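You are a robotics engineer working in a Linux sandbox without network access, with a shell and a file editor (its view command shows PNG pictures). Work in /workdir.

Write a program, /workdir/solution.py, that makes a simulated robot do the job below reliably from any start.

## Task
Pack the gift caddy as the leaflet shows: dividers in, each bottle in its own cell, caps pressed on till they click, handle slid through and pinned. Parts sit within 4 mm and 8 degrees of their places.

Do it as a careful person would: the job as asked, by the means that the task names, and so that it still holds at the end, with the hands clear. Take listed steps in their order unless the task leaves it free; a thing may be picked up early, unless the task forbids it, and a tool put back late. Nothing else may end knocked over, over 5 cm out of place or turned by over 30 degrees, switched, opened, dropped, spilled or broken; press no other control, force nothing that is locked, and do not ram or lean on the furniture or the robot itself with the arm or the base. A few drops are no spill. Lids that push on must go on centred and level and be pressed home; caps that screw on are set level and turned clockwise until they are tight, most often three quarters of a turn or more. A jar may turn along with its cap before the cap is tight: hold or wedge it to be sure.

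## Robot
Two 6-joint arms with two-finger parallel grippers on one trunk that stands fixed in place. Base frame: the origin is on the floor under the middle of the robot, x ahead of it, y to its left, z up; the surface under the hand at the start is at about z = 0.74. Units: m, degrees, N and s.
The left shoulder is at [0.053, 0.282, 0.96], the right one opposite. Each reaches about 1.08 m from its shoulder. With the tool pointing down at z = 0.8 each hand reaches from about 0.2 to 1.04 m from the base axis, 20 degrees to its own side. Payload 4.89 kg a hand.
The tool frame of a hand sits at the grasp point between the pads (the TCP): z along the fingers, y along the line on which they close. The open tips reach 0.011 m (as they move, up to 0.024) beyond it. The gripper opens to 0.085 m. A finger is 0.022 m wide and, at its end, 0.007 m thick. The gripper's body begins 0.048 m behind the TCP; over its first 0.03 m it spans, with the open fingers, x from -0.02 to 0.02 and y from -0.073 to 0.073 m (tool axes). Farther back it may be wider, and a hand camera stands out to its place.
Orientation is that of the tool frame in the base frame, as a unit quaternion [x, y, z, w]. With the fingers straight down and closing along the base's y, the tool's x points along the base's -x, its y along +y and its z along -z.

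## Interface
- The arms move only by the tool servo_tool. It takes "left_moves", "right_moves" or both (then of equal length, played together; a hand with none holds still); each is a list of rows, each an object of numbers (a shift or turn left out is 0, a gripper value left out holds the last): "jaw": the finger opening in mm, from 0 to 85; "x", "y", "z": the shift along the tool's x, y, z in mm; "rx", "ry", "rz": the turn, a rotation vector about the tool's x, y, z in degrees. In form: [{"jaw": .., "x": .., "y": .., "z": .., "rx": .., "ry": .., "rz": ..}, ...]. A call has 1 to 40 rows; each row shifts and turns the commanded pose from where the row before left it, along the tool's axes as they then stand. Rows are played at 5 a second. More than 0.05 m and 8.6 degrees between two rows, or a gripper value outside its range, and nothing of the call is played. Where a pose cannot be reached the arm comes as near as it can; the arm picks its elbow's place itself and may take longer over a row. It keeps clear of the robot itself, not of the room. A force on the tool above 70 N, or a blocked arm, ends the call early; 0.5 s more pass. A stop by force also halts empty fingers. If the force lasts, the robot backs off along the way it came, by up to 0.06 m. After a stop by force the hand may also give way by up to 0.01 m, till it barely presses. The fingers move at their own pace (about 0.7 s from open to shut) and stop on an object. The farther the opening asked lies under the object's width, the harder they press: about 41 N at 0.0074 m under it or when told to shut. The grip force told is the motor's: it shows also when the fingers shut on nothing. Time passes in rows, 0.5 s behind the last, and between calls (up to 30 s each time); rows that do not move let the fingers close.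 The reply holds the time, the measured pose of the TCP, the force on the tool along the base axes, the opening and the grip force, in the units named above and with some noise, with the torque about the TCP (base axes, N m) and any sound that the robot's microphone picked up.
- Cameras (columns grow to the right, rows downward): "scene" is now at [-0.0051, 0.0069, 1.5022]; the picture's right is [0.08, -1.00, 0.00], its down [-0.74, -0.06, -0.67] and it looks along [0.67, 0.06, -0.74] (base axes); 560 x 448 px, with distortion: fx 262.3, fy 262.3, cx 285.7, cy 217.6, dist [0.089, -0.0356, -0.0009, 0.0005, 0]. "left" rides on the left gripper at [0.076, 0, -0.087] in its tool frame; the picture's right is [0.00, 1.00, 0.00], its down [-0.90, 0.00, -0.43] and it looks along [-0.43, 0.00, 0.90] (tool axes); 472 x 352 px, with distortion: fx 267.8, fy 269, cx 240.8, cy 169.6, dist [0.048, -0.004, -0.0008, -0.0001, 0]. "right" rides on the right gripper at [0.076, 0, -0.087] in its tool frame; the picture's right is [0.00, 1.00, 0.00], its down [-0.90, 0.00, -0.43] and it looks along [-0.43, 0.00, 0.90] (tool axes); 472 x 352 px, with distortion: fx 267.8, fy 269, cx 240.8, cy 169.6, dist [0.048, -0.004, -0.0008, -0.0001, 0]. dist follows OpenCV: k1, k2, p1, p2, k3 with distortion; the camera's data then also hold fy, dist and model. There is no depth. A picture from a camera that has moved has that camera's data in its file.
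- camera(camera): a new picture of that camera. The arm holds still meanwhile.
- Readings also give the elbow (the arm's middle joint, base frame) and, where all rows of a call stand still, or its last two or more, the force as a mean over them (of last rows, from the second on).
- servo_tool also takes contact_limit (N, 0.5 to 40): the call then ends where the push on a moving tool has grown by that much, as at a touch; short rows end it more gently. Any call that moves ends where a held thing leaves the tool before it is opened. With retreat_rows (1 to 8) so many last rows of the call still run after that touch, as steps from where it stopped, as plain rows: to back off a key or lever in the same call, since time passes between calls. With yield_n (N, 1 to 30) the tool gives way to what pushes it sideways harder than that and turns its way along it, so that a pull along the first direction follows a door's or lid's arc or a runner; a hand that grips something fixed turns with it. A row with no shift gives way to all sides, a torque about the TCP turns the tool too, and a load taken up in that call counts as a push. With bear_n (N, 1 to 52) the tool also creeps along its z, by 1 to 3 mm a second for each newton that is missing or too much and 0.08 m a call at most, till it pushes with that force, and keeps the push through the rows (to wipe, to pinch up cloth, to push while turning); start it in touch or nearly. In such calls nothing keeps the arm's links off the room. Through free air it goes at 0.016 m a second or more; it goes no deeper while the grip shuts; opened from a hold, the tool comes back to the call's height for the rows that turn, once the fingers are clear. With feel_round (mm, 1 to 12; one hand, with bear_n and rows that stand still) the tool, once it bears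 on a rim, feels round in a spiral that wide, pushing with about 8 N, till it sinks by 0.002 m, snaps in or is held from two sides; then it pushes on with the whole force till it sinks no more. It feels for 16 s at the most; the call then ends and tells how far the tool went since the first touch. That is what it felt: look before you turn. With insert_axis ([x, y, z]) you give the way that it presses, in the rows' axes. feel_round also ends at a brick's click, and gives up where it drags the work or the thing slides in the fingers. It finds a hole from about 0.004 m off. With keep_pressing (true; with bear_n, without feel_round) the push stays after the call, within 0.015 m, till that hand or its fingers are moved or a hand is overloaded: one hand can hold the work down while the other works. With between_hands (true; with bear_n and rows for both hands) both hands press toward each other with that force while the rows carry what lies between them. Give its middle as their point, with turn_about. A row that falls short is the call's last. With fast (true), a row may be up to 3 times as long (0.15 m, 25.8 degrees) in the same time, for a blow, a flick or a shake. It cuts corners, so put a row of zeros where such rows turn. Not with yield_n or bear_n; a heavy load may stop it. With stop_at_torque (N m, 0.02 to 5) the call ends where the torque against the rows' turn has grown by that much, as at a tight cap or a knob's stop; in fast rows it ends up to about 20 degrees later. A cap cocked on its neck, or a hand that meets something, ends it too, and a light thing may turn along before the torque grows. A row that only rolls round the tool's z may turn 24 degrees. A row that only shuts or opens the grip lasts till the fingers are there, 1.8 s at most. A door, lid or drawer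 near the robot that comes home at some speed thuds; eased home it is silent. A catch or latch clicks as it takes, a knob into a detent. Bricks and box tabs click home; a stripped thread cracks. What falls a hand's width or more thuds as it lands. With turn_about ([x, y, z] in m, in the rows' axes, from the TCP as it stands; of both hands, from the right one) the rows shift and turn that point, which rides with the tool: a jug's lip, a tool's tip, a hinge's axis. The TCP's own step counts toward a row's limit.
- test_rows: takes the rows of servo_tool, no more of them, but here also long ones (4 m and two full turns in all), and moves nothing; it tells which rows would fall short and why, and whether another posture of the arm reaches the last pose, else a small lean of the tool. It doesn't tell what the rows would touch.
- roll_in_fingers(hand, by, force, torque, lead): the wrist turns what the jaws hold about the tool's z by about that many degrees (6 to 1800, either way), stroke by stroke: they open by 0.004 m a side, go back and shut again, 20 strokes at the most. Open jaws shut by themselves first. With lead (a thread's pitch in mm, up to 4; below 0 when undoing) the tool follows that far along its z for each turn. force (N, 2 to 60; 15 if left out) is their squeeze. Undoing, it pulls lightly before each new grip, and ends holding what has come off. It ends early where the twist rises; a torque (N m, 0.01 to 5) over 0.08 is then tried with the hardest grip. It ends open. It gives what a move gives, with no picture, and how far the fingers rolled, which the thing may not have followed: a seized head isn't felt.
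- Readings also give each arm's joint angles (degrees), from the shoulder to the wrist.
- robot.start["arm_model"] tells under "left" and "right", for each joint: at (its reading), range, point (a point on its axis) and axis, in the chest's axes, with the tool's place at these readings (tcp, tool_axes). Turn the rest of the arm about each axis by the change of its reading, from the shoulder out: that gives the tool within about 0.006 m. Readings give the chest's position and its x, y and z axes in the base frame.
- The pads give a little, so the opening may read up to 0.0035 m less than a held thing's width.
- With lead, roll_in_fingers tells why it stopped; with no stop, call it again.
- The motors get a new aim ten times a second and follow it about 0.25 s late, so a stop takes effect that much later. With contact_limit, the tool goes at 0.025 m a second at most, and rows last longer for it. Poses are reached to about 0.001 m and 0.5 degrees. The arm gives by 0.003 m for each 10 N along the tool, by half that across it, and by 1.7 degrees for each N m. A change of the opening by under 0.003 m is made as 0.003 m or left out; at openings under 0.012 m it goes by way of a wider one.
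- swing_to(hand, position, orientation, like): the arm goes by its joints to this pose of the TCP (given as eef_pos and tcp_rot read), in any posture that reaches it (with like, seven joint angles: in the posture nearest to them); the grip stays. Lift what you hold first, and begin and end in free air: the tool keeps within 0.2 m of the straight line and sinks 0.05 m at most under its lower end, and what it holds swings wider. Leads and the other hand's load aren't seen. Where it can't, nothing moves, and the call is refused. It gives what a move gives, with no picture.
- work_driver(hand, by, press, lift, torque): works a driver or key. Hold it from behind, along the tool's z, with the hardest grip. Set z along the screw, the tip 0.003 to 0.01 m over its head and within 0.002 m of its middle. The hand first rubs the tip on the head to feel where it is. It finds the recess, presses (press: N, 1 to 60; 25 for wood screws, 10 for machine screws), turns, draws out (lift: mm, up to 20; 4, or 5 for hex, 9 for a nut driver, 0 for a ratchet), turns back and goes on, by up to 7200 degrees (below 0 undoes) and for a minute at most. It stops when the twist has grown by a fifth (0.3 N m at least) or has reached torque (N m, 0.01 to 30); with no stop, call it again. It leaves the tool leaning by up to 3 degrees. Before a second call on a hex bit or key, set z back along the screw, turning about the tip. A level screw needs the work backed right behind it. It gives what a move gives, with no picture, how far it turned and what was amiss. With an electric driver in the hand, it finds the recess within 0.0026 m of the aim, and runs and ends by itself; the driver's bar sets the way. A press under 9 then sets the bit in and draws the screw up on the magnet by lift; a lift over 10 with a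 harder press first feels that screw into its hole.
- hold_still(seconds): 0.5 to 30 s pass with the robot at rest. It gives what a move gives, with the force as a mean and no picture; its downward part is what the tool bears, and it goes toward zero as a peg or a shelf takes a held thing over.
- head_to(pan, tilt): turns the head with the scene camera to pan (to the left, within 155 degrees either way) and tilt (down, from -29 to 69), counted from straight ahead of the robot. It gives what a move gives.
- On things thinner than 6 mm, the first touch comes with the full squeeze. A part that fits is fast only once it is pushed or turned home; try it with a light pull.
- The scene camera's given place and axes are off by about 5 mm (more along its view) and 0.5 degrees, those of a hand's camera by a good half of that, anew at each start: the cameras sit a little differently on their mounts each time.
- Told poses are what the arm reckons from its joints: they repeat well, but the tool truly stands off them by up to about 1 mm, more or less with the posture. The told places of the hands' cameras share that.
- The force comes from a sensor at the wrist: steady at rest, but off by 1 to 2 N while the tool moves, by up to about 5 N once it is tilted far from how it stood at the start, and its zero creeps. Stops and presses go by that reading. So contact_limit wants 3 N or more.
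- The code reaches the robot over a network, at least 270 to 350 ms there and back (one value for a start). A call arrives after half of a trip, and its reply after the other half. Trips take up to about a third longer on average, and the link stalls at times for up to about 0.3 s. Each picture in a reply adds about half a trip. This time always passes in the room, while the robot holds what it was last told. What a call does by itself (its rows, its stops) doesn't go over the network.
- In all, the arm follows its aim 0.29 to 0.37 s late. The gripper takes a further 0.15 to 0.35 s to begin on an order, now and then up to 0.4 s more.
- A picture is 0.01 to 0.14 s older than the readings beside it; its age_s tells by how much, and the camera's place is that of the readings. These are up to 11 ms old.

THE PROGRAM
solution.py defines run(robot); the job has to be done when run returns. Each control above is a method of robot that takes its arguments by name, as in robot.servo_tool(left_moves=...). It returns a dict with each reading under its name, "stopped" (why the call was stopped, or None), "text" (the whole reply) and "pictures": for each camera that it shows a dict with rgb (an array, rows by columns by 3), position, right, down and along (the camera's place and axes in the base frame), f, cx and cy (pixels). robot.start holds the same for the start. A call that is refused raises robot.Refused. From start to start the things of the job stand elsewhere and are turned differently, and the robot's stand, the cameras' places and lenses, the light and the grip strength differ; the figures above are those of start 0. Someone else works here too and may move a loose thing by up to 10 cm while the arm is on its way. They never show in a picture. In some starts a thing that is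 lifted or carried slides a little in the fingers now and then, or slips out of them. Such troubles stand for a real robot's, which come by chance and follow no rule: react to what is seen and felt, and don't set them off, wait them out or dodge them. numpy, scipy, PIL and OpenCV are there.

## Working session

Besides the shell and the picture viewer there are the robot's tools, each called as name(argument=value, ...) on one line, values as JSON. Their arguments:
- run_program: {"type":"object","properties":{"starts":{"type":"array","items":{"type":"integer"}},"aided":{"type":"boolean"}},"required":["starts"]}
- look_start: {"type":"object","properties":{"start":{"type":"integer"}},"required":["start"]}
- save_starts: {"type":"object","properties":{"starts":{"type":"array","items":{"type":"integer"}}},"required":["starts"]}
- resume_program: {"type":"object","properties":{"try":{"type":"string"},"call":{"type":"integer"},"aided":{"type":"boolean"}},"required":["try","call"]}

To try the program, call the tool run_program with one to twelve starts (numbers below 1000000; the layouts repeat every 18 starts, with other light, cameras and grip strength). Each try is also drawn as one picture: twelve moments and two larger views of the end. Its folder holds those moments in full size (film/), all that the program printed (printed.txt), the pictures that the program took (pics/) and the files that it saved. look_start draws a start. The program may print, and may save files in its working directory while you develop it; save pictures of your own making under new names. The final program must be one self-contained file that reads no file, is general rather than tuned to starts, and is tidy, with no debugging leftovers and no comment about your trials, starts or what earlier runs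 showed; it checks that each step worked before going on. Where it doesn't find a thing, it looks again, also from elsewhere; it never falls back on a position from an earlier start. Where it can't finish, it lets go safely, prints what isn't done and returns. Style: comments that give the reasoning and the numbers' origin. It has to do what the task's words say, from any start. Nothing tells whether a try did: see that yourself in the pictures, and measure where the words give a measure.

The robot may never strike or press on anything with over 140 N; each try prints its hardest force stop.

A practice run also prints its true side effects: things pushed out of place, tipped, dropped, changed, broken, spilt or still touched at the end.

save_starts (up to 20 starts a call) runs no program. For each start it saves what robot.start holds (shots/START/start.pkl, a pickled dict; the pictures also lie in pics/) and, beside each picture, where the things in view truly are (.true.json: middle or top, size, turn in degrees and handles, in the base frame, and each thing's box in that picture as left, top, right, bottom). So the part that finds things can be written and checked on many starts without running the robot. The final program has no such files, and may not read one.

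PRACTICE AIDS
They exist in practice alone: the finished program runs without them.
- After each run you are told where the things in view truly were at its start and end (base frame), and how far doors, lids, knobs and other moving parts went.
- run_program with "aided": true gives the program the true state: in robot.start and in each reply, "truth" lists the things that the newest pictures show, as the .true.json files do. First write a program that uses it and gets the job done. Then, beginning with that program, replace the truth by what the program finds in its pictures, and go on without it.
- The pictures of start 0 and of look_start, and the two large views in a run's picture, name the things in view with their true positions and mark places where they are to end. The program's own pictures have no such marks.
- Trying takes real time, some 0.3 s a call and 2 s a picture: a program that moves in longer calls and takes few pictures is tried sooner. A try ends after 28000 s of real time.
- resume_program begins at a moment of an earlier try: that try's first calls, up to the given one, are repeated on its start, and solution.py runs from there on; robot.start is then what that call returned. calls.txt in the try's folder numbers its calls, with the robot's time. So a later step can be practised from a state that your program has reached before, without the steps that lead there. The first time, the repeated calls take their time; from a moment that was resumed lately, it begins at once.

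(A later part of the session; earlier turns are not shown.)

```bash
cd /workdir && cat src/75_planner.py; sed -n 1,200p src/80_job.py
```

```text
# ---------------------------------------------------------------------------
# Choosing hands, grips and places
# ---------------------------------------------------------------------------

class Planner(Workshop):

    HOVER = 60.0   # from this far above a grip the camera has the part in its middle
    OPENING = 16.0  # the jaws come down this much wider than the part

    def nearest_arms(self, pose):
        return sorted((arm for arm in self.arms if not arm.load),
                      key=lambda arm: -arm.side * (pose[1, 3] - self.MIDDLE))

    def best_pick(self, arm, part, pose, grip, obstacles):
        """Of the sides from which a part at `pose` can be taken, the roomiest: (room, its pose)."""
        best, jaw = (-90.0, None), round(grip.width + self.OPENING)
        for twin in part.kind.twins:
            tool = pose @ twin @ grip.pose
            # The jaws close within 8 degrees of level, and the fingers lean 50 at most.
            handy = abs(tool[2, 1]) < 0.14 and tool[2, 2] < -0.65
            if handy and place(tool, hand_shape(jaw).corners)[:, 2].min() > TABLE:
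                room = self.comfort(arm, [tool, raised(tool, self.HOVER)], jaw, obstacles)
                # Of equally roomy ones, that with the camera toward the robot turns the wrist least.
                best = max(best, (min(room, 20.0) - tool[0, 0], pose @ twin), key=lambda option: option[0])
        return best

    def best_seat(self, arm, part, grip, obstacles):
        """Of the ways round that a part may go in, the one with most room: (room, seat)."""
        best = (-90.0, None)
        for twin in part.kind.twins:
            poses = [pose @ grip.pose for pose in part.way_in(part.seat @ twin)[::-1]]
            if poses[0][2, 2] < -0.5:
                room = self.comfort(arm, poses, round(grip.width + part.kind.play), obstacles)
                best = max(best, (room, part.seat @ twin), key=lambda option: option[0])
        return best

    def roomiest_seat(self, part):
        """(room, seat, arm, grip) for the best way to put a part in, wherever it comes from."""
        obstacles = self.scene.obstacles(part)
        return max((self.best_seat(arm, part, grip, obstacles) + (arm, grip)
                    for arm in self.arms for grip in part.kind.grips), key=lambda way: way[0])

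    def plan(self, part, pose, room=2.0):
        """(arm, grip, pose, seat) with which a part at `pose` can be taken, with `room`, and packed; or None."""
        obstacles = self.scene.obstacles(part)
        most, best = 2.0, None
        for arm, grip in itertools.product(self.nearest_arms(pose), part.kind.grips):
            taking, turned = self.best_pick(arm, part, pose, grip, obstacles)
            if taking > max(most, room):
                seating, seat = self.best_seat(arm, part, grip, obstacles)
                if min(taking, seating) > most:
                    most, best = min(taking, seating) + 0.5, (arm, grip, turned, seat)
                if most > 7.0:
                    break
        note("plan", part.name, round(most, 1), best and best[0].name)  #dev
        return best

    def lookouts(self, arm, part, grip):
        """Poses from which the other hand sees this one put a part in from the side, the best first."""
        watcher = self.other(arm)
        way = part.way_in(part.seat)
        gate = way[len(part.kind.way) - 1]
        tools = [pose @ grip.pose for pose in (gate, way[-1], way[0])]
        obstacles = self.scene.obstacles(part)
        for tool in tools:
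            joints = arm.kinematics.posture(tool)
            obstacles.add_arm(arm, tool, arm.joints if joints is None else joints)
        edges = place(gate, part.kind.shape.edges[:, 0])
        edges = edges[:: len(edges) // 60]
        target = (edges.mean(0) + place(self.scene.caddy.pose, (0, 0, 110))) / 2.0
        screens = self.scene.bodies(part) + [(hand_shape(arm.jaw), tools[0])]
        options = []
        for yaw, dip, distance in itertools.product(range(0, 360, 15), (25, 40), (280, 340, 400)):
            # The camera looks 25 degrees across its own tool.
            pose = pointing_down(yaw, dip - 65.0)
            camera = pose @ watcher.mount
            eye = target - distance * camera[:3, 2]
            pose[:3, 3] = eye - camera[:3, 3]
            across = abs(unit(edges.mean(0) - eye) @ tools[0][:3, 1])
            if across > 0.35:
                hidden = np.any([shape.hides(place(inverse(at), eye), place(inverse(at), edges), 1.0)
                                 for shape, at in screens], axis=0)
                options.append((across * (1.0 - hidden.mean()) * 280.0 / distance, pose))
        for worth, pose in sorted(options, key=lambda option: -option[0]):
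            # The setback may have been that the arms were in each other's way.
            if worth > 0.2 and self.comfort(watcher, [pose], 85, obstacles) > (35.0 if self.setbacks else 22.0):
                note("lookout", round(worth, 2))  #dev
                yield pose

    def serves(self, station, moved, spare=10.0):
        """Whether the rest of the job can be done with the caddy there and these parts moved."""
        scene = self.scene
        # Both arms bring bottles, so both must reach all cells with some range to spare.
        for arm, x in itertools.product(self.arms, (-GABLE_IN, GABLE_IN)):
            over = station @ shift(x, 0, 260.0) @ turn(z=-heading(station)) @ pointing_down()
            if arm.kinematics.margin(arm.kinematics.posture(over)) < spare:
                return False
        with scene.supposing({scene.caddy: station, **moved}):
            for part in [scene.pin, scene.handle] + scene.dividers[::-1]:
                # Only the dividers go in while the bottles still stand about.
                gone = scene.dividers if part in scene.dividers else scene.dividers + scene.bottles + scene.caps
                # The room between the gables is the same everywhere; all else needs some to spare.
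                obstacles = scene.obstacles(part, scene.caddy, *gone)
                with scene.supposing({scene.handle: station @ scene.handle.seat}):
                    if not part.done and self.best_seat(self.arms[0], part, part.kind.grips[0], obstacles)[0] < spare:
                        return False
        return True

    def carriers(self, part):
        """A function that tells how a part can be carried to a goal: (arm, grip, from, to) or None."""
        obstacles = self.scene.obstacles(part)
        picks = [(arm, grip) + self.best_pick(arm, part, part.pose, grip, obstacles)
                 for grip in (*part.kind.raising, *part.kind.spare) for arm in self.nearest_arms(part.pose)]
        picks = sorted((pick for pick in picks if pick[2] > 3.0), key=lambda pick: -min(pick[2], 12.0))
        if not picks:
            raise Failed(f"no hand can take the {part.name} where it is")

        def carrier(goal):
            around = self.scene.obstacles(part)
            for arm, grip, _, pose in picks:
                room, turned = self.best_pick(arm, part, goal, grip, around)
                if room > 6.0:
                    return arm, grip, pose, turned
            return None

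        return carrier

    def choose_station(self):
        """A good place for the caddy, and the parts that stand in its way there."""
        scene = self.scene
        carrier = self.carriers(scene.caddy)
        movable = [part for part in scene.bottles + scene.caps + [scene.pin]
                   if part.pose is not None and part.holder is None]
        shoulders = np.array([arm.kinematics.points[0, :2] for arm in self.arms])

        def trouble(x, y, yaw):
            """Handiest is the middle of the table, within 800 mm of both shoulders, the label toward them."""
            stretch = max(np.hypot(*(shoulders - (x, y)).T).max() - 800.0, 0.0)
            return math.hypot(x - 660, y - self.MIDDLE) + 0.5 * abs(wrap(yaw + 90)) + 30.0 * stretch

        for station in scene.free_places(scene.caddy, np.eye(4), trouble, movable):
            in_the_way = {part: None for part in movable if apart((CADDY, station), part.body) < 18.0}
            if self.serves(station, in_the_way):
                with scene.supposing(in_the_way):
                    if carrier(station):
                        return station, in_the_way
        raise Failed("there is no room to work round the caddy")


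# ---------------------------------------------------------------------------
# Handling the parts
# ---------------------------------------------------------------------------

class Handler(Planner):

    # -- seeing

    def see_where_it_lies(self, part, view):
        """Correct a part's place from close by; tells by how much."""
        before = part.pose
        # A divider in the rack is seen edge-on, the rack itself plainly.
        anchor = part.holder or part
        fit = self.scene.fit_on_table(anchor, [view], 8.0)
        if fit.share < anchor.kind.shows:
            anchor.pose = None
            raise Failed(f"the {anchor.name} is not where it was")
        anchor.pose = fit.pose
        if anchor is not part:
            part.pose = self.scene.fit(part, [view], (0.5, 1.5, 0, 0, 0, 1)).pose
        if part.kind is CAP_KIND and wrong_way_round(part.pose, view):
            part.pose = part.pose @ shift(z=CAP_HEIGHT) @ turn(y=180.0)
            raise Failed("a cap lies the other way round")
        return max(gap(before, part.pose))

    def caddy_in(self, view, slack):
        # Height and tilt are left a little free: they take up the arm's own errors.
        fit = self.scene.fit(self.scene.caddy, [view], (slack, slack, slack / 3, 0.4, 0.4, slack / 1.5))
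        return fit if fit.share > 0.55 else None

    def views_of_caddy(self, arm, watcher, slack=6.0):
        """A picture from each hand; the caddy in both ties the second to the first."""
        caddy, views = self.scene.caddy, [arm.look()]
        fit = self.caddy_in(views[0], slack)
        if fit is None:
            raise Failed("the caddy is not where it was")
        # A mere glimpse shows that it is still there, but gets its heading wrong by half a degree.
        if fit.count > 70:
            caddy.pose = fit.pose
        if watcher:
            view = watcher.look()
            view.hands.append((hand_shape(arm.jaw), arm.pose))
            fit = self.caddy_in(view, 6.0)
            if fit is not None:
                view.pose = caddy.pose @ inverse(fit.pose) @ view.pose
                views.append(view)
        return views

    def see_load(self, arm, views):
        """Measure how the part sits in the fingers: it can shift and swing only between the pads."""
        part, pads = arm.load, arm.pose @ shift(z=reach_of_tips(arm.jaw) - 8.0)
        give, slide = 1.0 if len(views) > 1 else 0.3, 6.0 + 3.0 * self.setbacks
        near = self.scene.fit(part, views, (give, 0.3, give, 0.15, 0.15, 0.15), pads)
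        # A slide in the fingers is believed only if it fits plainly better.
        far = self.scene.fit(part, views, (slide / 2, 0.3, slide, 0.3, slide, 0.3), pads, raised(part.pose, -3.0))
        fit = far if far.share > near.share + 0.2 / len(views) else near
        if fit.share < min(part.kind.shows, 0.5):
            raise Failed(f"the {part.name} has shifted in the fingers")
        part.pose = fit.pose
        note("    hold vs grip", six(arm.hold @ arm.grip.pose))  #dev

    # -- taking and leaving

    def grasp(self, arm, part, grip):
        """Look at a part from close above, then take it and lift it clear."""
        self.make_room(arm)
        for _ in range(3):
            self.travel(arm, raised(part.pose @ grip.pose, self.HOVER), jaw=grip.width + self.OPENING)
            if self.see_where_it_lies(part, arm.look()) < 4.0:
                break
        tool = part.pose @ grip.pose
        arm.move(raised(tool, 32.0))
        if arm.feel([tool], 10.0):
            raise Failed(f"the fingers met something beside the {part.name}")
        arm.set_jaw(0.0)
        note("  grasp", six(inverse(tool) @ arm.pose), "w", round(arm.width, 1), arm.force)  #dev
        # The pads give, so the opening may read up to 3.5 mm less than the width.
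        if not max(grip.width - 4.0, 0.5 * grip.width) < arm.width < grip.width + 2.0:
            arm.set_jaw(grip.width + self.OPENING)
            raise Failed(f"the fingers missed the {part.name}")
        # The pads centre the part between them; along them it stays as it stood.
        miss = (inverse(tool) @ arm.pose)[:3, 3]
        arm.load, arm.grip = part, grip
        part.holder, part.local = arm, shift(-miss[0], 0.0, -miss[2]) @ inverse(grip.pose)
        # Even the full caddy weighs less than this limit.
        if arm.feel([raised(arm.pose, 25.0)], 18.0):
            self.release(arm, None, None)
            raise Failed(f"the {part.name} is caught on something")

    def release(self, arm, holder, pose):
        part, arm.load = arm.load, None
        part.put(holder, pose)
        arm.set_jaw(arm.grip.width + part.kind.play)

    def put_down(self, arm, pose):
        self.travel(arm, raised(pose, 20.0) @ inverse(arm.hold))
        # If the picture is of no help, the touch will do.
        with contextlib.suppress(Failed):
            self.see_load(arm, [arm.look()])
        arm.feel([raised(pose, height) @ inverse(arm.hold) for height in (10.0, -3.0)], 4.0, 2.0)
        note("  down", six(inverse(pose) @ arm.load.pose), arm.force)  #dev
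        self.release(arm, None, pose)
        arm.move(raised(arm.pose, self.HOVER))

    def places_near(self, part, rest, trouble=lambda x, y: 0.0):
        x0, y0 = part.pose[:2, 3]
        return itertools.islice(self.scene.free_places(
            part, rest, lambda x, y, yaw: math.hypot(x - x0, y - y0) + trouble(x, y)), 1500)

    def relocate(self, part, good, places=None):
        """Carry a part to the nearest place that is `good` and that a hand can manage."""
        carrier = self.carriers(part)
        for goal in places or self.places_near(part, part.kind.rest):
            way = good(goal) and carrier(goal)
            if way:
                arm, grip, part.pose, goal = way
                note("relocate", part.name, goal[:2, 3], round(heading(goal)), arm.name)  #dev
                self.grasp(arm, part, grip)
                self.put_down(arm, goal)
                self.see_where_it_lies(part, arm.look())
                return
        raise Failed(f"the {part.name} cannot be brought to a better place")

    def lay_ready(self, part):
        """Unless a fallen part lies so that a hand can stand it up, lay it so."""
        obstacles = self.scene.obstacles(part)

        def room(pose):
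            return max(self.best_pick(arm, part, pose, grip, obstacles)[0]
                       for arm in self.arms for grip in part.kind.raising)

        if room(part.pose) < 5.0:
            self.relocate(part, lambda pose: room(pose) > 10.0, self.places_near(part, part.kind.lying))

    def set_aside(self, arm):
        """Put the load on the table, away from the caddy: someone may have moved that by 100 mm."""
        part, caddy = arm.load, self.scene.caddy
        obstacles, berth = self.scene.obstacles(part), 0.0 if part is caddy else 300.0
        x0, y0 = caddy.pose[:2, 3]
        # A fallen part that is held from the side cannot be stood up in that grip.
        rest = part.kind.lying if part.kind.raising and arm.grip.pose[2, 2] > -0.5 else part.kind.rest
        for goal in self.places_near(part, rest, lambda x, y: 4.0 * max(berth - math.hypot(x - x0, y - y0), 0.0)):
            room, goal = self.best_pick(arm, part, goal, arm.grip, obstacles)
            if room > 8.0 and self.route(arm, raised(goal, 20.0) @ inverse(arm.hold)):
                note("set aside", part.name, goal[:2, 3], round(heading(goal)), arm.name)  #dev
                self.put_down(arm, goal)
                return
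        raise Failed(f"there is no place for the {part.name}")

    def settle_caddy(self):
        """Unless the hands have room round the caddy as it stands, bring it to where they have."""
        scene = self.scene
        if scene.caddy.pose is None:
            raise Failed("the caddy is not to be seen")
        if self.serves(scene.caddy.pose, {}, 6.0):
            return
        station, in_the_way = self.choose_station()
        for part in list(in_the_way):
            self.relocate(part, lambda pose: apart((CADDY, station), (part.kind.shape, pose)) > 40.0
                          and self.serves(station, {**in_the_way, part: pose}))
            del in_the_way[part]
        self.relocate(scene.caddy, lambda pose: True, [station])

    # -- packing

    def post_watcher(self, arm, part, grip):
        """Bring the other hand's camera round to the side, if it is needed and has room."""
        watcher = self.other(arm)
        if part.kind.watched:
            for pose in itertools.islice(self.lookouts(arm, part, grip), 6):
                with contextlib.suppress(Failed):
                    self.travel(watcher, pose, 85.0)
                    return watcher
            self.park(watcher)
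        return None

    def align(self, arm, watcher, slack):
        """Look at the load and at what takes it; gives the tool's poses on the way in."""
        part, scene = arm.load, self.scene
        views = self.views_of_caddy(arm, watcher, slack)
        if part.base is not scene.caddy:
            fit = scene.fit(part.base, views, (2, 2, 0.5, 0, 0, 0))
            # If hardly any of it is in sight, it is where it was measured when it went in.
            if fit.expected > 25:
                if fit.share < 0.5:
                    raise Failed(f"the {part.base.name} is not in its place")
                part.base.pose = fit.pose
        self.see_load(arm, views)
        note("  off", six(inverse(part.base.pose @ part.seat) @ part.pose))  #dev
        tools = [pose @ inverse(arm.hold) for pose in part.way_in(part.seat)]
        obstacles = scene.obstacles(part)
        if min(obstacles.gap(hand_shape(arm.jaw), tool) for tool in tools) < 0.0:
            raise Failed(f"the hand has no room to put the {part.name} in")
        return tools

    def push_home(self, arm, tools, search):
        """Slide the load from the gate through its entry; tells whether it got in."""
        part = arm.load
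```

```bash
cd /workdir && sed -n 200,460p src/80_job.py
```

```text
        part = arm.load
        inward = unit((tools[-1] - tools[-2])[:3, 3])
        tools = tools[:-1] + [shift(*(part.kind.beyond * inward)) @ tools[-1]]
        # Slowly where it enters and where it ends, so that a stop comes in time.
        steps = [3.0] + [2.0] * (len(tools) - 3) + [5.0, 2.0]
        poses = [pose for a, b, step in zip([arm.pose] + tools, tools, steps) for pose in line(a, b, step)]
        for _ in range(5):
            before = part.short_by
            stopped = arm.play(poses, contact_limit=part.kind.push)
            note("  end", six(inverse(part.base.pose @ part.seat) @ part.pose), arm.force)  #dev
            if not stopped or part.short_by < 3.0:
                break
            poses = poses[min(range(len(poses)), key=lambda k: sum(gap(poses[k], arm.pose))):]
            # A mere graze lets it go on at the next push.
            if part.short_by > before - 1.5:
                if not search:
                    break
                search, start = False, arm.pose
                arm.play([arm.pose] * 2, bear_n=10.0, feel_round=4.0,
                         insert_axis=(inward @ arm.pose[:3, :3]).tolist())
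                moved = (arm.pose - start)[:3, 3]
                poses = [shift(*(moved - inward * (moved @ inward))) @ pose for pose in poses
                         if (pose - arm.pose)[:3, 3] @ inward > 0.0] or [arm.pose]
                note("  felt", moved)  #dev
        # Far beyond its seat, it has gone past the hole.
        return -8.0 < part.short_by < part.kind.enough

    def slide(self, arm, swing, short_by, step):
        """Slide the handle, swung by so much about the near gable's hole, till it is `short_by` from home."""
        part, middle = arm.load, (GABLE_IN + GABLE_OUT) / 2.0
        seat = part.base.pose @ part.seat
        attitude = shift(*-seat[:3, 3]) @ seat @ turn(0.0, *swing)
        for _ in range(8):
            # At a stop the hand gives way to the hole, and so shows where that really is.
            before = part.short_by
            hole = place(part.pose, (before - middle, 0.0, 0.0))
            goal = shift(*hole) @ attitude @ shift(x=middle - short_by) @ inverse(arm.hold)
            stopped = arm.feel([goal], part.kind.push, step)
            note("  end", six(inverse(seat) @ part.pose), arm.force)  #dev
            if not stopped or abs(part.short_by - before) < 1.5 or part.short_by < 3.0:
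                return

    def thread(self, arm, tools):
        """Put the handle from the gate through both gables; tells whether its tip got into the far one."""
        part = arm.load
        if arm.feel(tools[:2], part.kind.push, 2.0):
            return False
        # The tip meets the far gable 32 mm from home.  Its taper finds the hole from 3 mm off,
        # and a swing of 1.3 degrees moves it as far.
        for swing in ((0, 0), (1.3, 0), (-1.3, 0), (0, 1.3), (0, -1.3), (1, 1), (-1, -1), (1, -1), (-1, 1)):
            self.slide(arm, swing, 38.0, 5.0)
            self.slide(arm, swing, -part.kind.beyond, 2.0)
            if part.short_by < part.kind.enough:
                return True
        self.slide(arm, (0, 0), 167.0, 5.0)
        return False

    def back_out(self, arm, tools):
        """Take the load out the way it came, so gently that the caddy (3.5 N) stays down."""
        for _ in range(3):
            nearest = min(range(len(tools)), key=lambda k: sum(gap(tools[k], arm.pose)))
            if not arm.feel(tools[max(nearest - 1, 1):0:-1], 4.0):
                arm.move(tools[0])
                return
        part = arm.load
        self.release(arm, None, None)
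        raise Failed(f"the {part.name} is stuck")

    def insert(self, arm, watcher):
        part, kind = arm.load, arm.load.kind
        gate = len(kind.way) - 1
        for attempt in range(4):
            tools = self.align(arm, watcher, 6.0)
            arm.move(*tools[:2])
            try:
                if not arm.feel(tools[2:gate + 1], 8.0):
                    # At the gate a cap hides the bottle's mouth, and a second look adds nothing.
                    # For the others it shows little of the caddy, which is given little slack.
                    if kind is not CAP_KIND:
                        tools = self.align(arm, watcher, 2.0)
                    # What has to find a round hole may feel for it, once looking alone has failed.
                    search = attempt > 0 and kind in (CAP_KIND, PIN_KIND)
                    if (self.thread(arm, tools[gate:]) if kind is HANDLE_KIND
                            else self.push_home(arm, tools[gate:], search)):
                        self.release(arm, part.base, part.base.pose @ part.seat)
                        arm.move(shift(*(-4.0 * part.pose[:3, :3] @ kind.inward)) @ raised(arm.pose, self.HOVER))
                        return
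            finally:
                if arm.load:
                    self.back_out(arm, tools)
        raise Failed(f"the {part.name} does not go in")

    def see_seated(self, arm, part, watcher):
        """Measure a part that has been let go in its place; tells how far it stands proud."""
        views = self.views_of_caddy(arm, watcher)
        fit = self.scene.fit_in_seat(part, views)
        if fit.share < part.kind.shows:
            part.put(None, None)
            raise Failed(f"the {part.name} is not in its place")
        part.pose = fit.pose
        note("  seated", part.name, six(inverse(part.base.pose @ part.seat) @ part.pose))  #dev
        return part.short_by

    def press(self, arm, part, force):
        """Press a part home with the shut fingertips: in the grip the pads slide from 25 N on."""
        inward, crown = part.pose[:3, :3] @ part.kind.inward, place(part.pose, part.kind.crown)
        # The hand keeps the attitude in which it brought the part, as that has room.
        above, tips = arm.pose, place(arm.pose, np.r_[pad(0.0, -1), pad(0.0, 1)])
        tips = tips[tips[:, 2] < tips[:, 2].min() + 8.0]
        foremost = tips[tips @ inward > (tips @ inward).max() - 1.0].mean(0)

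        def at(depth):
            return shift(*(crown - foremost + depth * inward)) @ above

        arm.move(at(-40.0), jaw=0.0)
        arm.move(at(-8.0))
        rest = arm.force
        arm.feel([at(max(part.short_by, 0.0) + 4.0)], min(force, 8.0), 2.0)
        # The arm gives, so that each of these steps adds only some 4 to 8 N.
        for _ in range(14):
            pushed = (rest - arm.force) @ inward
            note("  press", round((arm.pose - at(0))[:3, 3] @ inward, 1), arm.force, arm.clicked)  #dev
            if arm.clicked or force <= 8.0 or pushed > force:
                break
            arm.feel([shift(*(2.5 * inward)) @ arm.pose], 20.0, 1.5)
        arm.move(at(-20.0), above)


# ---------------------------------------------------------------------------
# The job
# ---------------------------------------------------------------------------

class Packer(Handler):

    ATTEMPTS = 6

    def fetch(self, part):
        """Take a part so that it can be packed, moving it or the caddy first if need be."""
        plan = self.plan(part, part.pose)
        if plan is None:
            # The full caddy weighs 13 N and is hard to hold, so it is moved only at need.
            if self.roomiest_seat(part)[0] <= 2.0:
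                self.settle_caddy()
            if part.kind.raising and part.pose[2, 2] < 0.9:
                self.lay_ready(part)
            if self.plan(part, part.pose) is None:
                self.relocate(part, lambda pose: self.plan(part, pose, 6.0))
            plan = self.plan(part, part.pose)
        if plan is None:
            raise Failed(f"no hand can pack the {part.name}")
        arm, grip, part.pose, part.seat = plan
        self.grasp(arm, part, grip)
        part.tried = True

    def reconsider(self, arm):
        """Find the way in anew for a part that was kept in the hand through a setback."""
        part = arm.load
        if self.best_seat(arm, part, arm.grip, self.scene.obstacles(part))[0] <= 2.0:
            self.settle_caddy()
        room, seat = self.best_seat(arm, part, arm.grip, self.scene.obstacles(part))
        if room <= 2.0:
            raise Failed(f"the hand has no room to put the {part.name} in")
        part.seat = seat
        self.make_room(arm)

    def bring(self, part):
        """Put a part in; gives the hand that did it and the one that watches."""
        if part.holder in self.arms:
            self.reconsider(part.holder)
        else:
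            self.fetch(part)
        arm = part.holder
        self.travel(arm, part.way_in(part.seat)[0] @ inverse(arm.hold))
        watcher = self.post_watcher(arm, part, arm.grip)
        self.insert(arm, watcher)
        return arm, watcher

    def revisit(self, part):
        """Go back over a part that is in its place already, but has not been checked or pressed."""
        _, seat, arm, grip = self.roomiest_seat(part)
        if seat is None:
            raise Failed(f"no hand can reach the {part.name}")
        part.seat = seat
        self.make_room(arm)
        self.travel(arm, raised(part.way_in(seat)[-1] @ grip.pose, self.HOVER), grip.width + part.kind.play)
        return arm, self.post_watcher(arm, part, grip)

    def pack(self, part):
        for thing in (part.base, part):
            if thing.pose is None:
                raise Failed(f"the {thing.name} is not to be seen")
        arm, watcher = self.revisit(part) if part.holder is part.base else self.bring(part)
        proud = self.see_seated(arm, part, watcher)
        if part.kind is CAP_KIND:
            # Push fits take up to 45 N.
            self.press(arm, part, 52.0)
            if not any(arm.clicked for arm in self.arms):
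                raise Failed("a cap does not click")
        else:
            if proud > 1.5 and part.kind.crown:
                self.press(arm, part, part.kind.push)
                proud = self.see_seated(arm, part, watcher)
            # The job allows 4 mm; a little is kept back for the measurement.
            if proud > 3.5:
                raise Failed(f"the {part.name} is not right home")
        part.done = True

    def clear_hands(self, keep=()):
        """Put down what is held, but for the parts to `keep`, and take both hands out of the way."""
        for arm in self.arms:
            if not self.route(arm, self.parking(arm)):
                arm.feel([raised(arm.pose, self.HOVER)], 8.0)
        for arm in self.arms:
            if arm.load and arm.load not in keep:
                self.make_room(arm)
                self.set_aside(arm)
        self.make_room(self.arms[0])
        self.park(self.arms[0])

    def persist(self, step):
        """Do a step; after each setback, look at everything anew and try again."""
        for arm in self.arms:
            arm.clicked = False
        for self.setbacks in range(self.ATTEMPTS):
            try:
                if self.setbacks:
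                    # A divider would not stand on the table.
                    self.clear_hands(keep=self.scene.dividers)
                    self.survey()
                return step()
            except (Failed, self.robot.Refused) as trouble:
                print(f"Setback: {trouble}.")
                note("TROUBLE", trouble)  #dev
                dev_look(self)  #dev
        raise Failed(f"a step failed {self.ATTEMPTS} times")

    def steps(self):
        packing = [functools.partial(self.pack, part) for part in self.scene.parts if part.base]
        # If the caddy has been moved meanwhile, it is best carried back before the bottles are in.
        return [self.survey, self.settle_caddy, *packing[:3], self.settle_caddy, *packing[3:], self.clear_hands]


def run(robot):
    packer = Packer(robot)
    try:
        for step in packer.steps():
            checkpoint(packer)  #dev
            packer.persist(step)
    except Failed as trouble:
        print(f"Giving up, as {trouble}.")
        with contextlib.suppress(Failed, robot.Refused):
            packer.clear_hands()
    undone = [part.name for part in packer.scene.parts if part.base and not part.done]
    print("Not packed: " + ", ".join(undone) + "." if undone else "The caddy is packed.")
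```

```bash
cd /workdir && cat dev/resume.py dev/harness.py dev/build.py && python3 dev/resume.py 022_start74 12 call=196 lost=11
```

```text
"""resume.py RUN STEP : build solution.py so that it goes on from that checkpoint"""
import sys,glob,pickle,base64,zlib,subprocess,re
run,step=sys.argv[1],int(sys.argv[2]); d=f'/workdir/runs/{run}'
f=glob.glob(f'{d}/state{step:02d}_call*.pkl')[0]; call=int(re.search(r'call(\d+)',f).group(1))
opts=dict(a.split('=') for a in sys.argv[3:] if '=' in a); sys.argv=[a for a in sys.argv if '=' not in a]; call=int(opts.get('call',call))
log=pickle.load(open(d+'/log.pkl','rb')); base=log[0][1].get('base',0)
start={k:v for k,v in log[0][2].items() if k not in('pictures','truth')}
last={k:v for k,v in [r for n,kw,r in log[:call-base+1] if 'left_eef_pos' in r][-1].items() if k not in('pictures','truth')}
blob=base64.b64encode(zlib.compress(pickle.dumps((start,last,pickle.load(open(f,'rb')))))).decode()
open('/workdir/dev/_resume.py','w').write(f'''
import zlib
def _run(robot):
    start,last,state=pickle.loads(zlib.decompress(base64.b64decode("{blob}")))
    robot.start=dict(start,**{{k:v for k,v in last.items()}}); DEV['log'][0]=('start',dict(base={call}),robot.start); DEV['calls']={call}
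    packer=Packer(robot); restore(packer,state)
    DEV['step']={step}-1
    for i in [{opts.get('lost','')}]: packer.scene.parts[i].put(None,None); packer.scene.parts[i].tried=True
    for step in packer.steps()[{step}:]:
        checkpoint(packer); packer.persist(step)
''')
subprocess.run(['python3','/workdir/dev/build.py','/workdir/dev/_resume.py']+sys.argv[3:]); print('resume',run,'call',call)


# ======================= development harness =======================
import pickle, time, os, re, io, base64, traceback
from PIL import Image, ImageDraw
np.set_printoptions(suppress=True, linewidth=200, precision=1)
DEV = dict(calls=0, t=0.0, fits=0, truth=None, log=[])
def six(T): return np.r_[T[:3, 3], rotvec(T)]
def note(*a):
    if 'file' not in DEV: DEV['file'] = open('log.txt', 'w')
    print(f"[{DEV['calls']} {DEV['t']:.0f}s]", *a, flush=True, file=DEV['file'])
def checkpoint(packer):
    number = DEV['step'] = DEV.get('step', -1) + 1
    note('=== step', number)
    robots = [packer.robot] + [a.robot for a in packer.arms]
    packer.robot = packer.arms[0].robot = packer.arms[1].robot = None
    try: pickle.dump(dump(packer), open(f"state{number:02d}_call{DEV['calls']}.pkl", 'wb'))
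    finally: packer.robot, packer.arms[0].robot, packer.arms[1].robot = robots
def dump(packer):
    S = packer.scene
    return dict(arms=[{k: v for k, v in vars(a).items() if k in ('told_mount', 'mount', 'gains')} for a in packer.arms],
                parts=[dict(local=p.local, seat=p.seat, done=p.done, tried=p.tried, holder=p.holder and S.parts.index(p.holder)) for p in S.parts], backdrop=S.backdrop, top=S.top)
def restore(packer, d):
    S = packer.scene
    for a, v in zip(packer.arms, d['arms']): vars(a).update(v)
    for p, v in zip(S.parts, d['parts']): vars(p).update(v); p.holder = None if v['holder'] is None else S.parts[v['holder']]
    S.backdrop, S.top = d['backdrop'], d['top']
def sounds(text): return [l for l in text.split('\n') if not re.match(r'(t:|stopped in|(left|right)[_ ](eef|tcp|wrist|grip|joint|elbow|mean)|chest|head|truth|(left|right) joints)', l)]
def draw_fit(f, k=0, size=(330, 270), pad=18):
    o = f.outlines[k]; hits = f.hits[sum(len(q.points) for q in f.outlines[:k]):][:len(o.points)] if f.count else np.zeros(len(o.points), bool)
    uv = o.view.project(place(f.pose, o.points)); h, w = o.view.rgb.shape[:2]
    x0, y0 = np.maximum(uv.min(0) - pad, 0).astype(int); x1, y1 = np.minimum(uv.max(0) + pad, (w, h)).astype(int)
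    s = min(size[0] / (x1 - x0), size[1] / (y1 - y0))
    im = Image.fromarray(o.view.rgb[y0:y1, x0:x1]).resize((int((x1 - x0) * s), int((y1 - y0) * s)), Image.BICUBIC); d = ImageDraw.Draw(im)
    for (u, v), k in zip((uv - (x0, y0) + .5) * s, hits): d.rectangle([u - .5, v - .5, u + .5, v + .5], fill=(0, 255, 0) if k else (255, 0, 0))
    d.text((2, 2), f"#{DEV['fits']} {f.share:.2f}", fill=(255, 255, 0))
    return im
def show(part, fit):
    DEV['fits'] += 1
    note(f"    fit{DEV['fits']} {part.name} {fit.share:.2f}/{fit.count} moved", six(inverse(part.pose) @ fit.pose), 'spread', fit.spread)
    try:
        os.makedirs('fits', exist_ok=True); ims = [draw_fit(fit, k) for k in range(len(fit.outlines))]
        W = Image.new('RGB', (sum(i.width for i in ims), max(i.height for i in ims)))
        for k, i in enumerate(ims): W.paste(i, (sum(j.width for j in ims[:k]), 0))
        W.save(f"fits/{DEV['fits']:03d}.png")
    except Exception as e: pass
class Spy:
    def __init__(self, robot): self.robot, self.start, self.Refused = robot, robot.start, robot.Refused; DEV['log'].append(('start', {}, robot.start))
    def __getattr__(self, name):
        def call(**kw):
            DEV['calls'] += 1
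            r = getattr(self.robot, name)(**kw); DEV['t'] = r.get('t', DEV['t']); DEV['truth'] = r.get('truth', DEV['truth'])
            DEV['log'].append((name, kw, r))
            s = sounds(r.get('text', '')) if name != 'camera' else []
            if s: note('   said', s)
            return r
        return call
_run = run
def run(robot):
    try: _run(Spy(robot))
    except Exception as e: note(traceback.format_exc()); print('EXC', repr(e)[:200], 'call', DEV['calls'])
    finally:
        if not DEV.get('replay'): pickle.dump(DEV['log'], open('log.pkl', 'wb'))
def dev_look(packer):
    for c in ('left','right','scene'): packer.robot.camera(camera=c)
import glob,sys,re
src=''.join(open(f).read() for f in sorted(glob.glob('/workdir/src/*.py')))
if 'final' in sys.argv: src=''.join(l for l in src.splitlines(True) if not l.rstrip().endswith('#dev'))
else: src+=open('/workdir/dev/harness.py').read()+''.join(open(f).read() for f in sys.argv[1:])
open('/workdir/solution.py','w').write(src); compile(src,'solution.py','exec'); print(len(src.splitlines()),'lines')
2149 lines
resume 022_start74 call 196
```

resume_program(try="022_start74", call=196)

```text
start 74: the program ran to its end; ended at 1065 s after 244 calls; force stops 0; side effects: none; picture: runs/023_start74/film.png
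truly, at the start (base frame, m): gift caddy middle [0.536, 0.078, 0.825], turned 1.0 degrees; long divider middle [0.545, 0.299, 0.771], turned -101.0 degrees; short divider middle [0.511, 0.306, 0.771], turned -101.0 degrees; short divider middle [0.476, 0.312, 0.771], turned -101.0 degrees; purple soy miniature middle [0.485, -0.034, 0.802], turned -113.0 degrees; red chilli oil miniature middle [0.681, -0.103, 0.802], turned 46.0 degrees; yellow sesame oil miniature middle [0.806, 0.099, 0.802], turned -80.0 degrees; blue vinegar miniature middle [0.672, -0.343, 0.802], turned -136.0 degrees; green pepper oil miniature middle [0.774, -0.235, 0.802], turned -79.0 degrees; white rice wine miniature middle [0.594, -0.029, 0.802], turned -63.0 degrees; caddy handle middle [0.676, 0.263, 0.748], turned 55.0 degrees; handle pin middle [0.67, 0.073, 0.749], turned 50.0 degrees; gift cap middle [0.709, -0.039, 0.75], turned -117.0 degrees; gift cap middle [0.513, -0.127, 0.75], turned 13.0 degrees; gift cap middle [0.605, -0.186, 0.75], turned -85.0 degrees; gift cap middle [0.715, -0.28, 0.75], turned -167.0 degrees
truly, at the end (base frame, m): gift caddy middle [0.536, 0.09, 0.825], turned -165.0 degrees; long divider middle [0.536, 0.09, 0.773], turned -165.0 degrees; short divider middle [0.558, 0.095, 0.773], turned -75.0 degrees; short divider middle [0.513, 0.084, 0.773], turned -75.0 degrees; purple soy miniature middle [0.573, 0.125, 0.81], turned -113.0 degrees; red chilli oil miniature middle [0.531, 0.112, 0.81], turned 106.0 degrees; yellow sesame oil miniature middle [0.485, 0.1, 0.81], turned 131.0 degrees; blue vinegar miniature middle [0.588, 0.08, 0.81], turned -106.0 degrees; green pepper oil miniature middle [0.541, 0.066, 0.81], turned -64.0 degrees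; white rice wine miniature middle [0.498, 0.054, 0.81], turned -63.0 degrees; caddy handle middle [0.538, 0.091, 0.891], turned -165.0 degrees; handle pin middle [0.456, 0.069, 0.903], turned 136.0 degrees; gift cap middle [0.531, 0.112, 0.865], turned 122.0 degrees; gift cap middle [0.485, 0.1, 0.865], turned 28.0 degrees; gift cap middle [0.573, 0.125, 0.865], turned 82.0 degrees; gift cap middle [0.541, 0.066, 0.865], turned 178.0 degrees
Setback: the cap is not to be seen.
```

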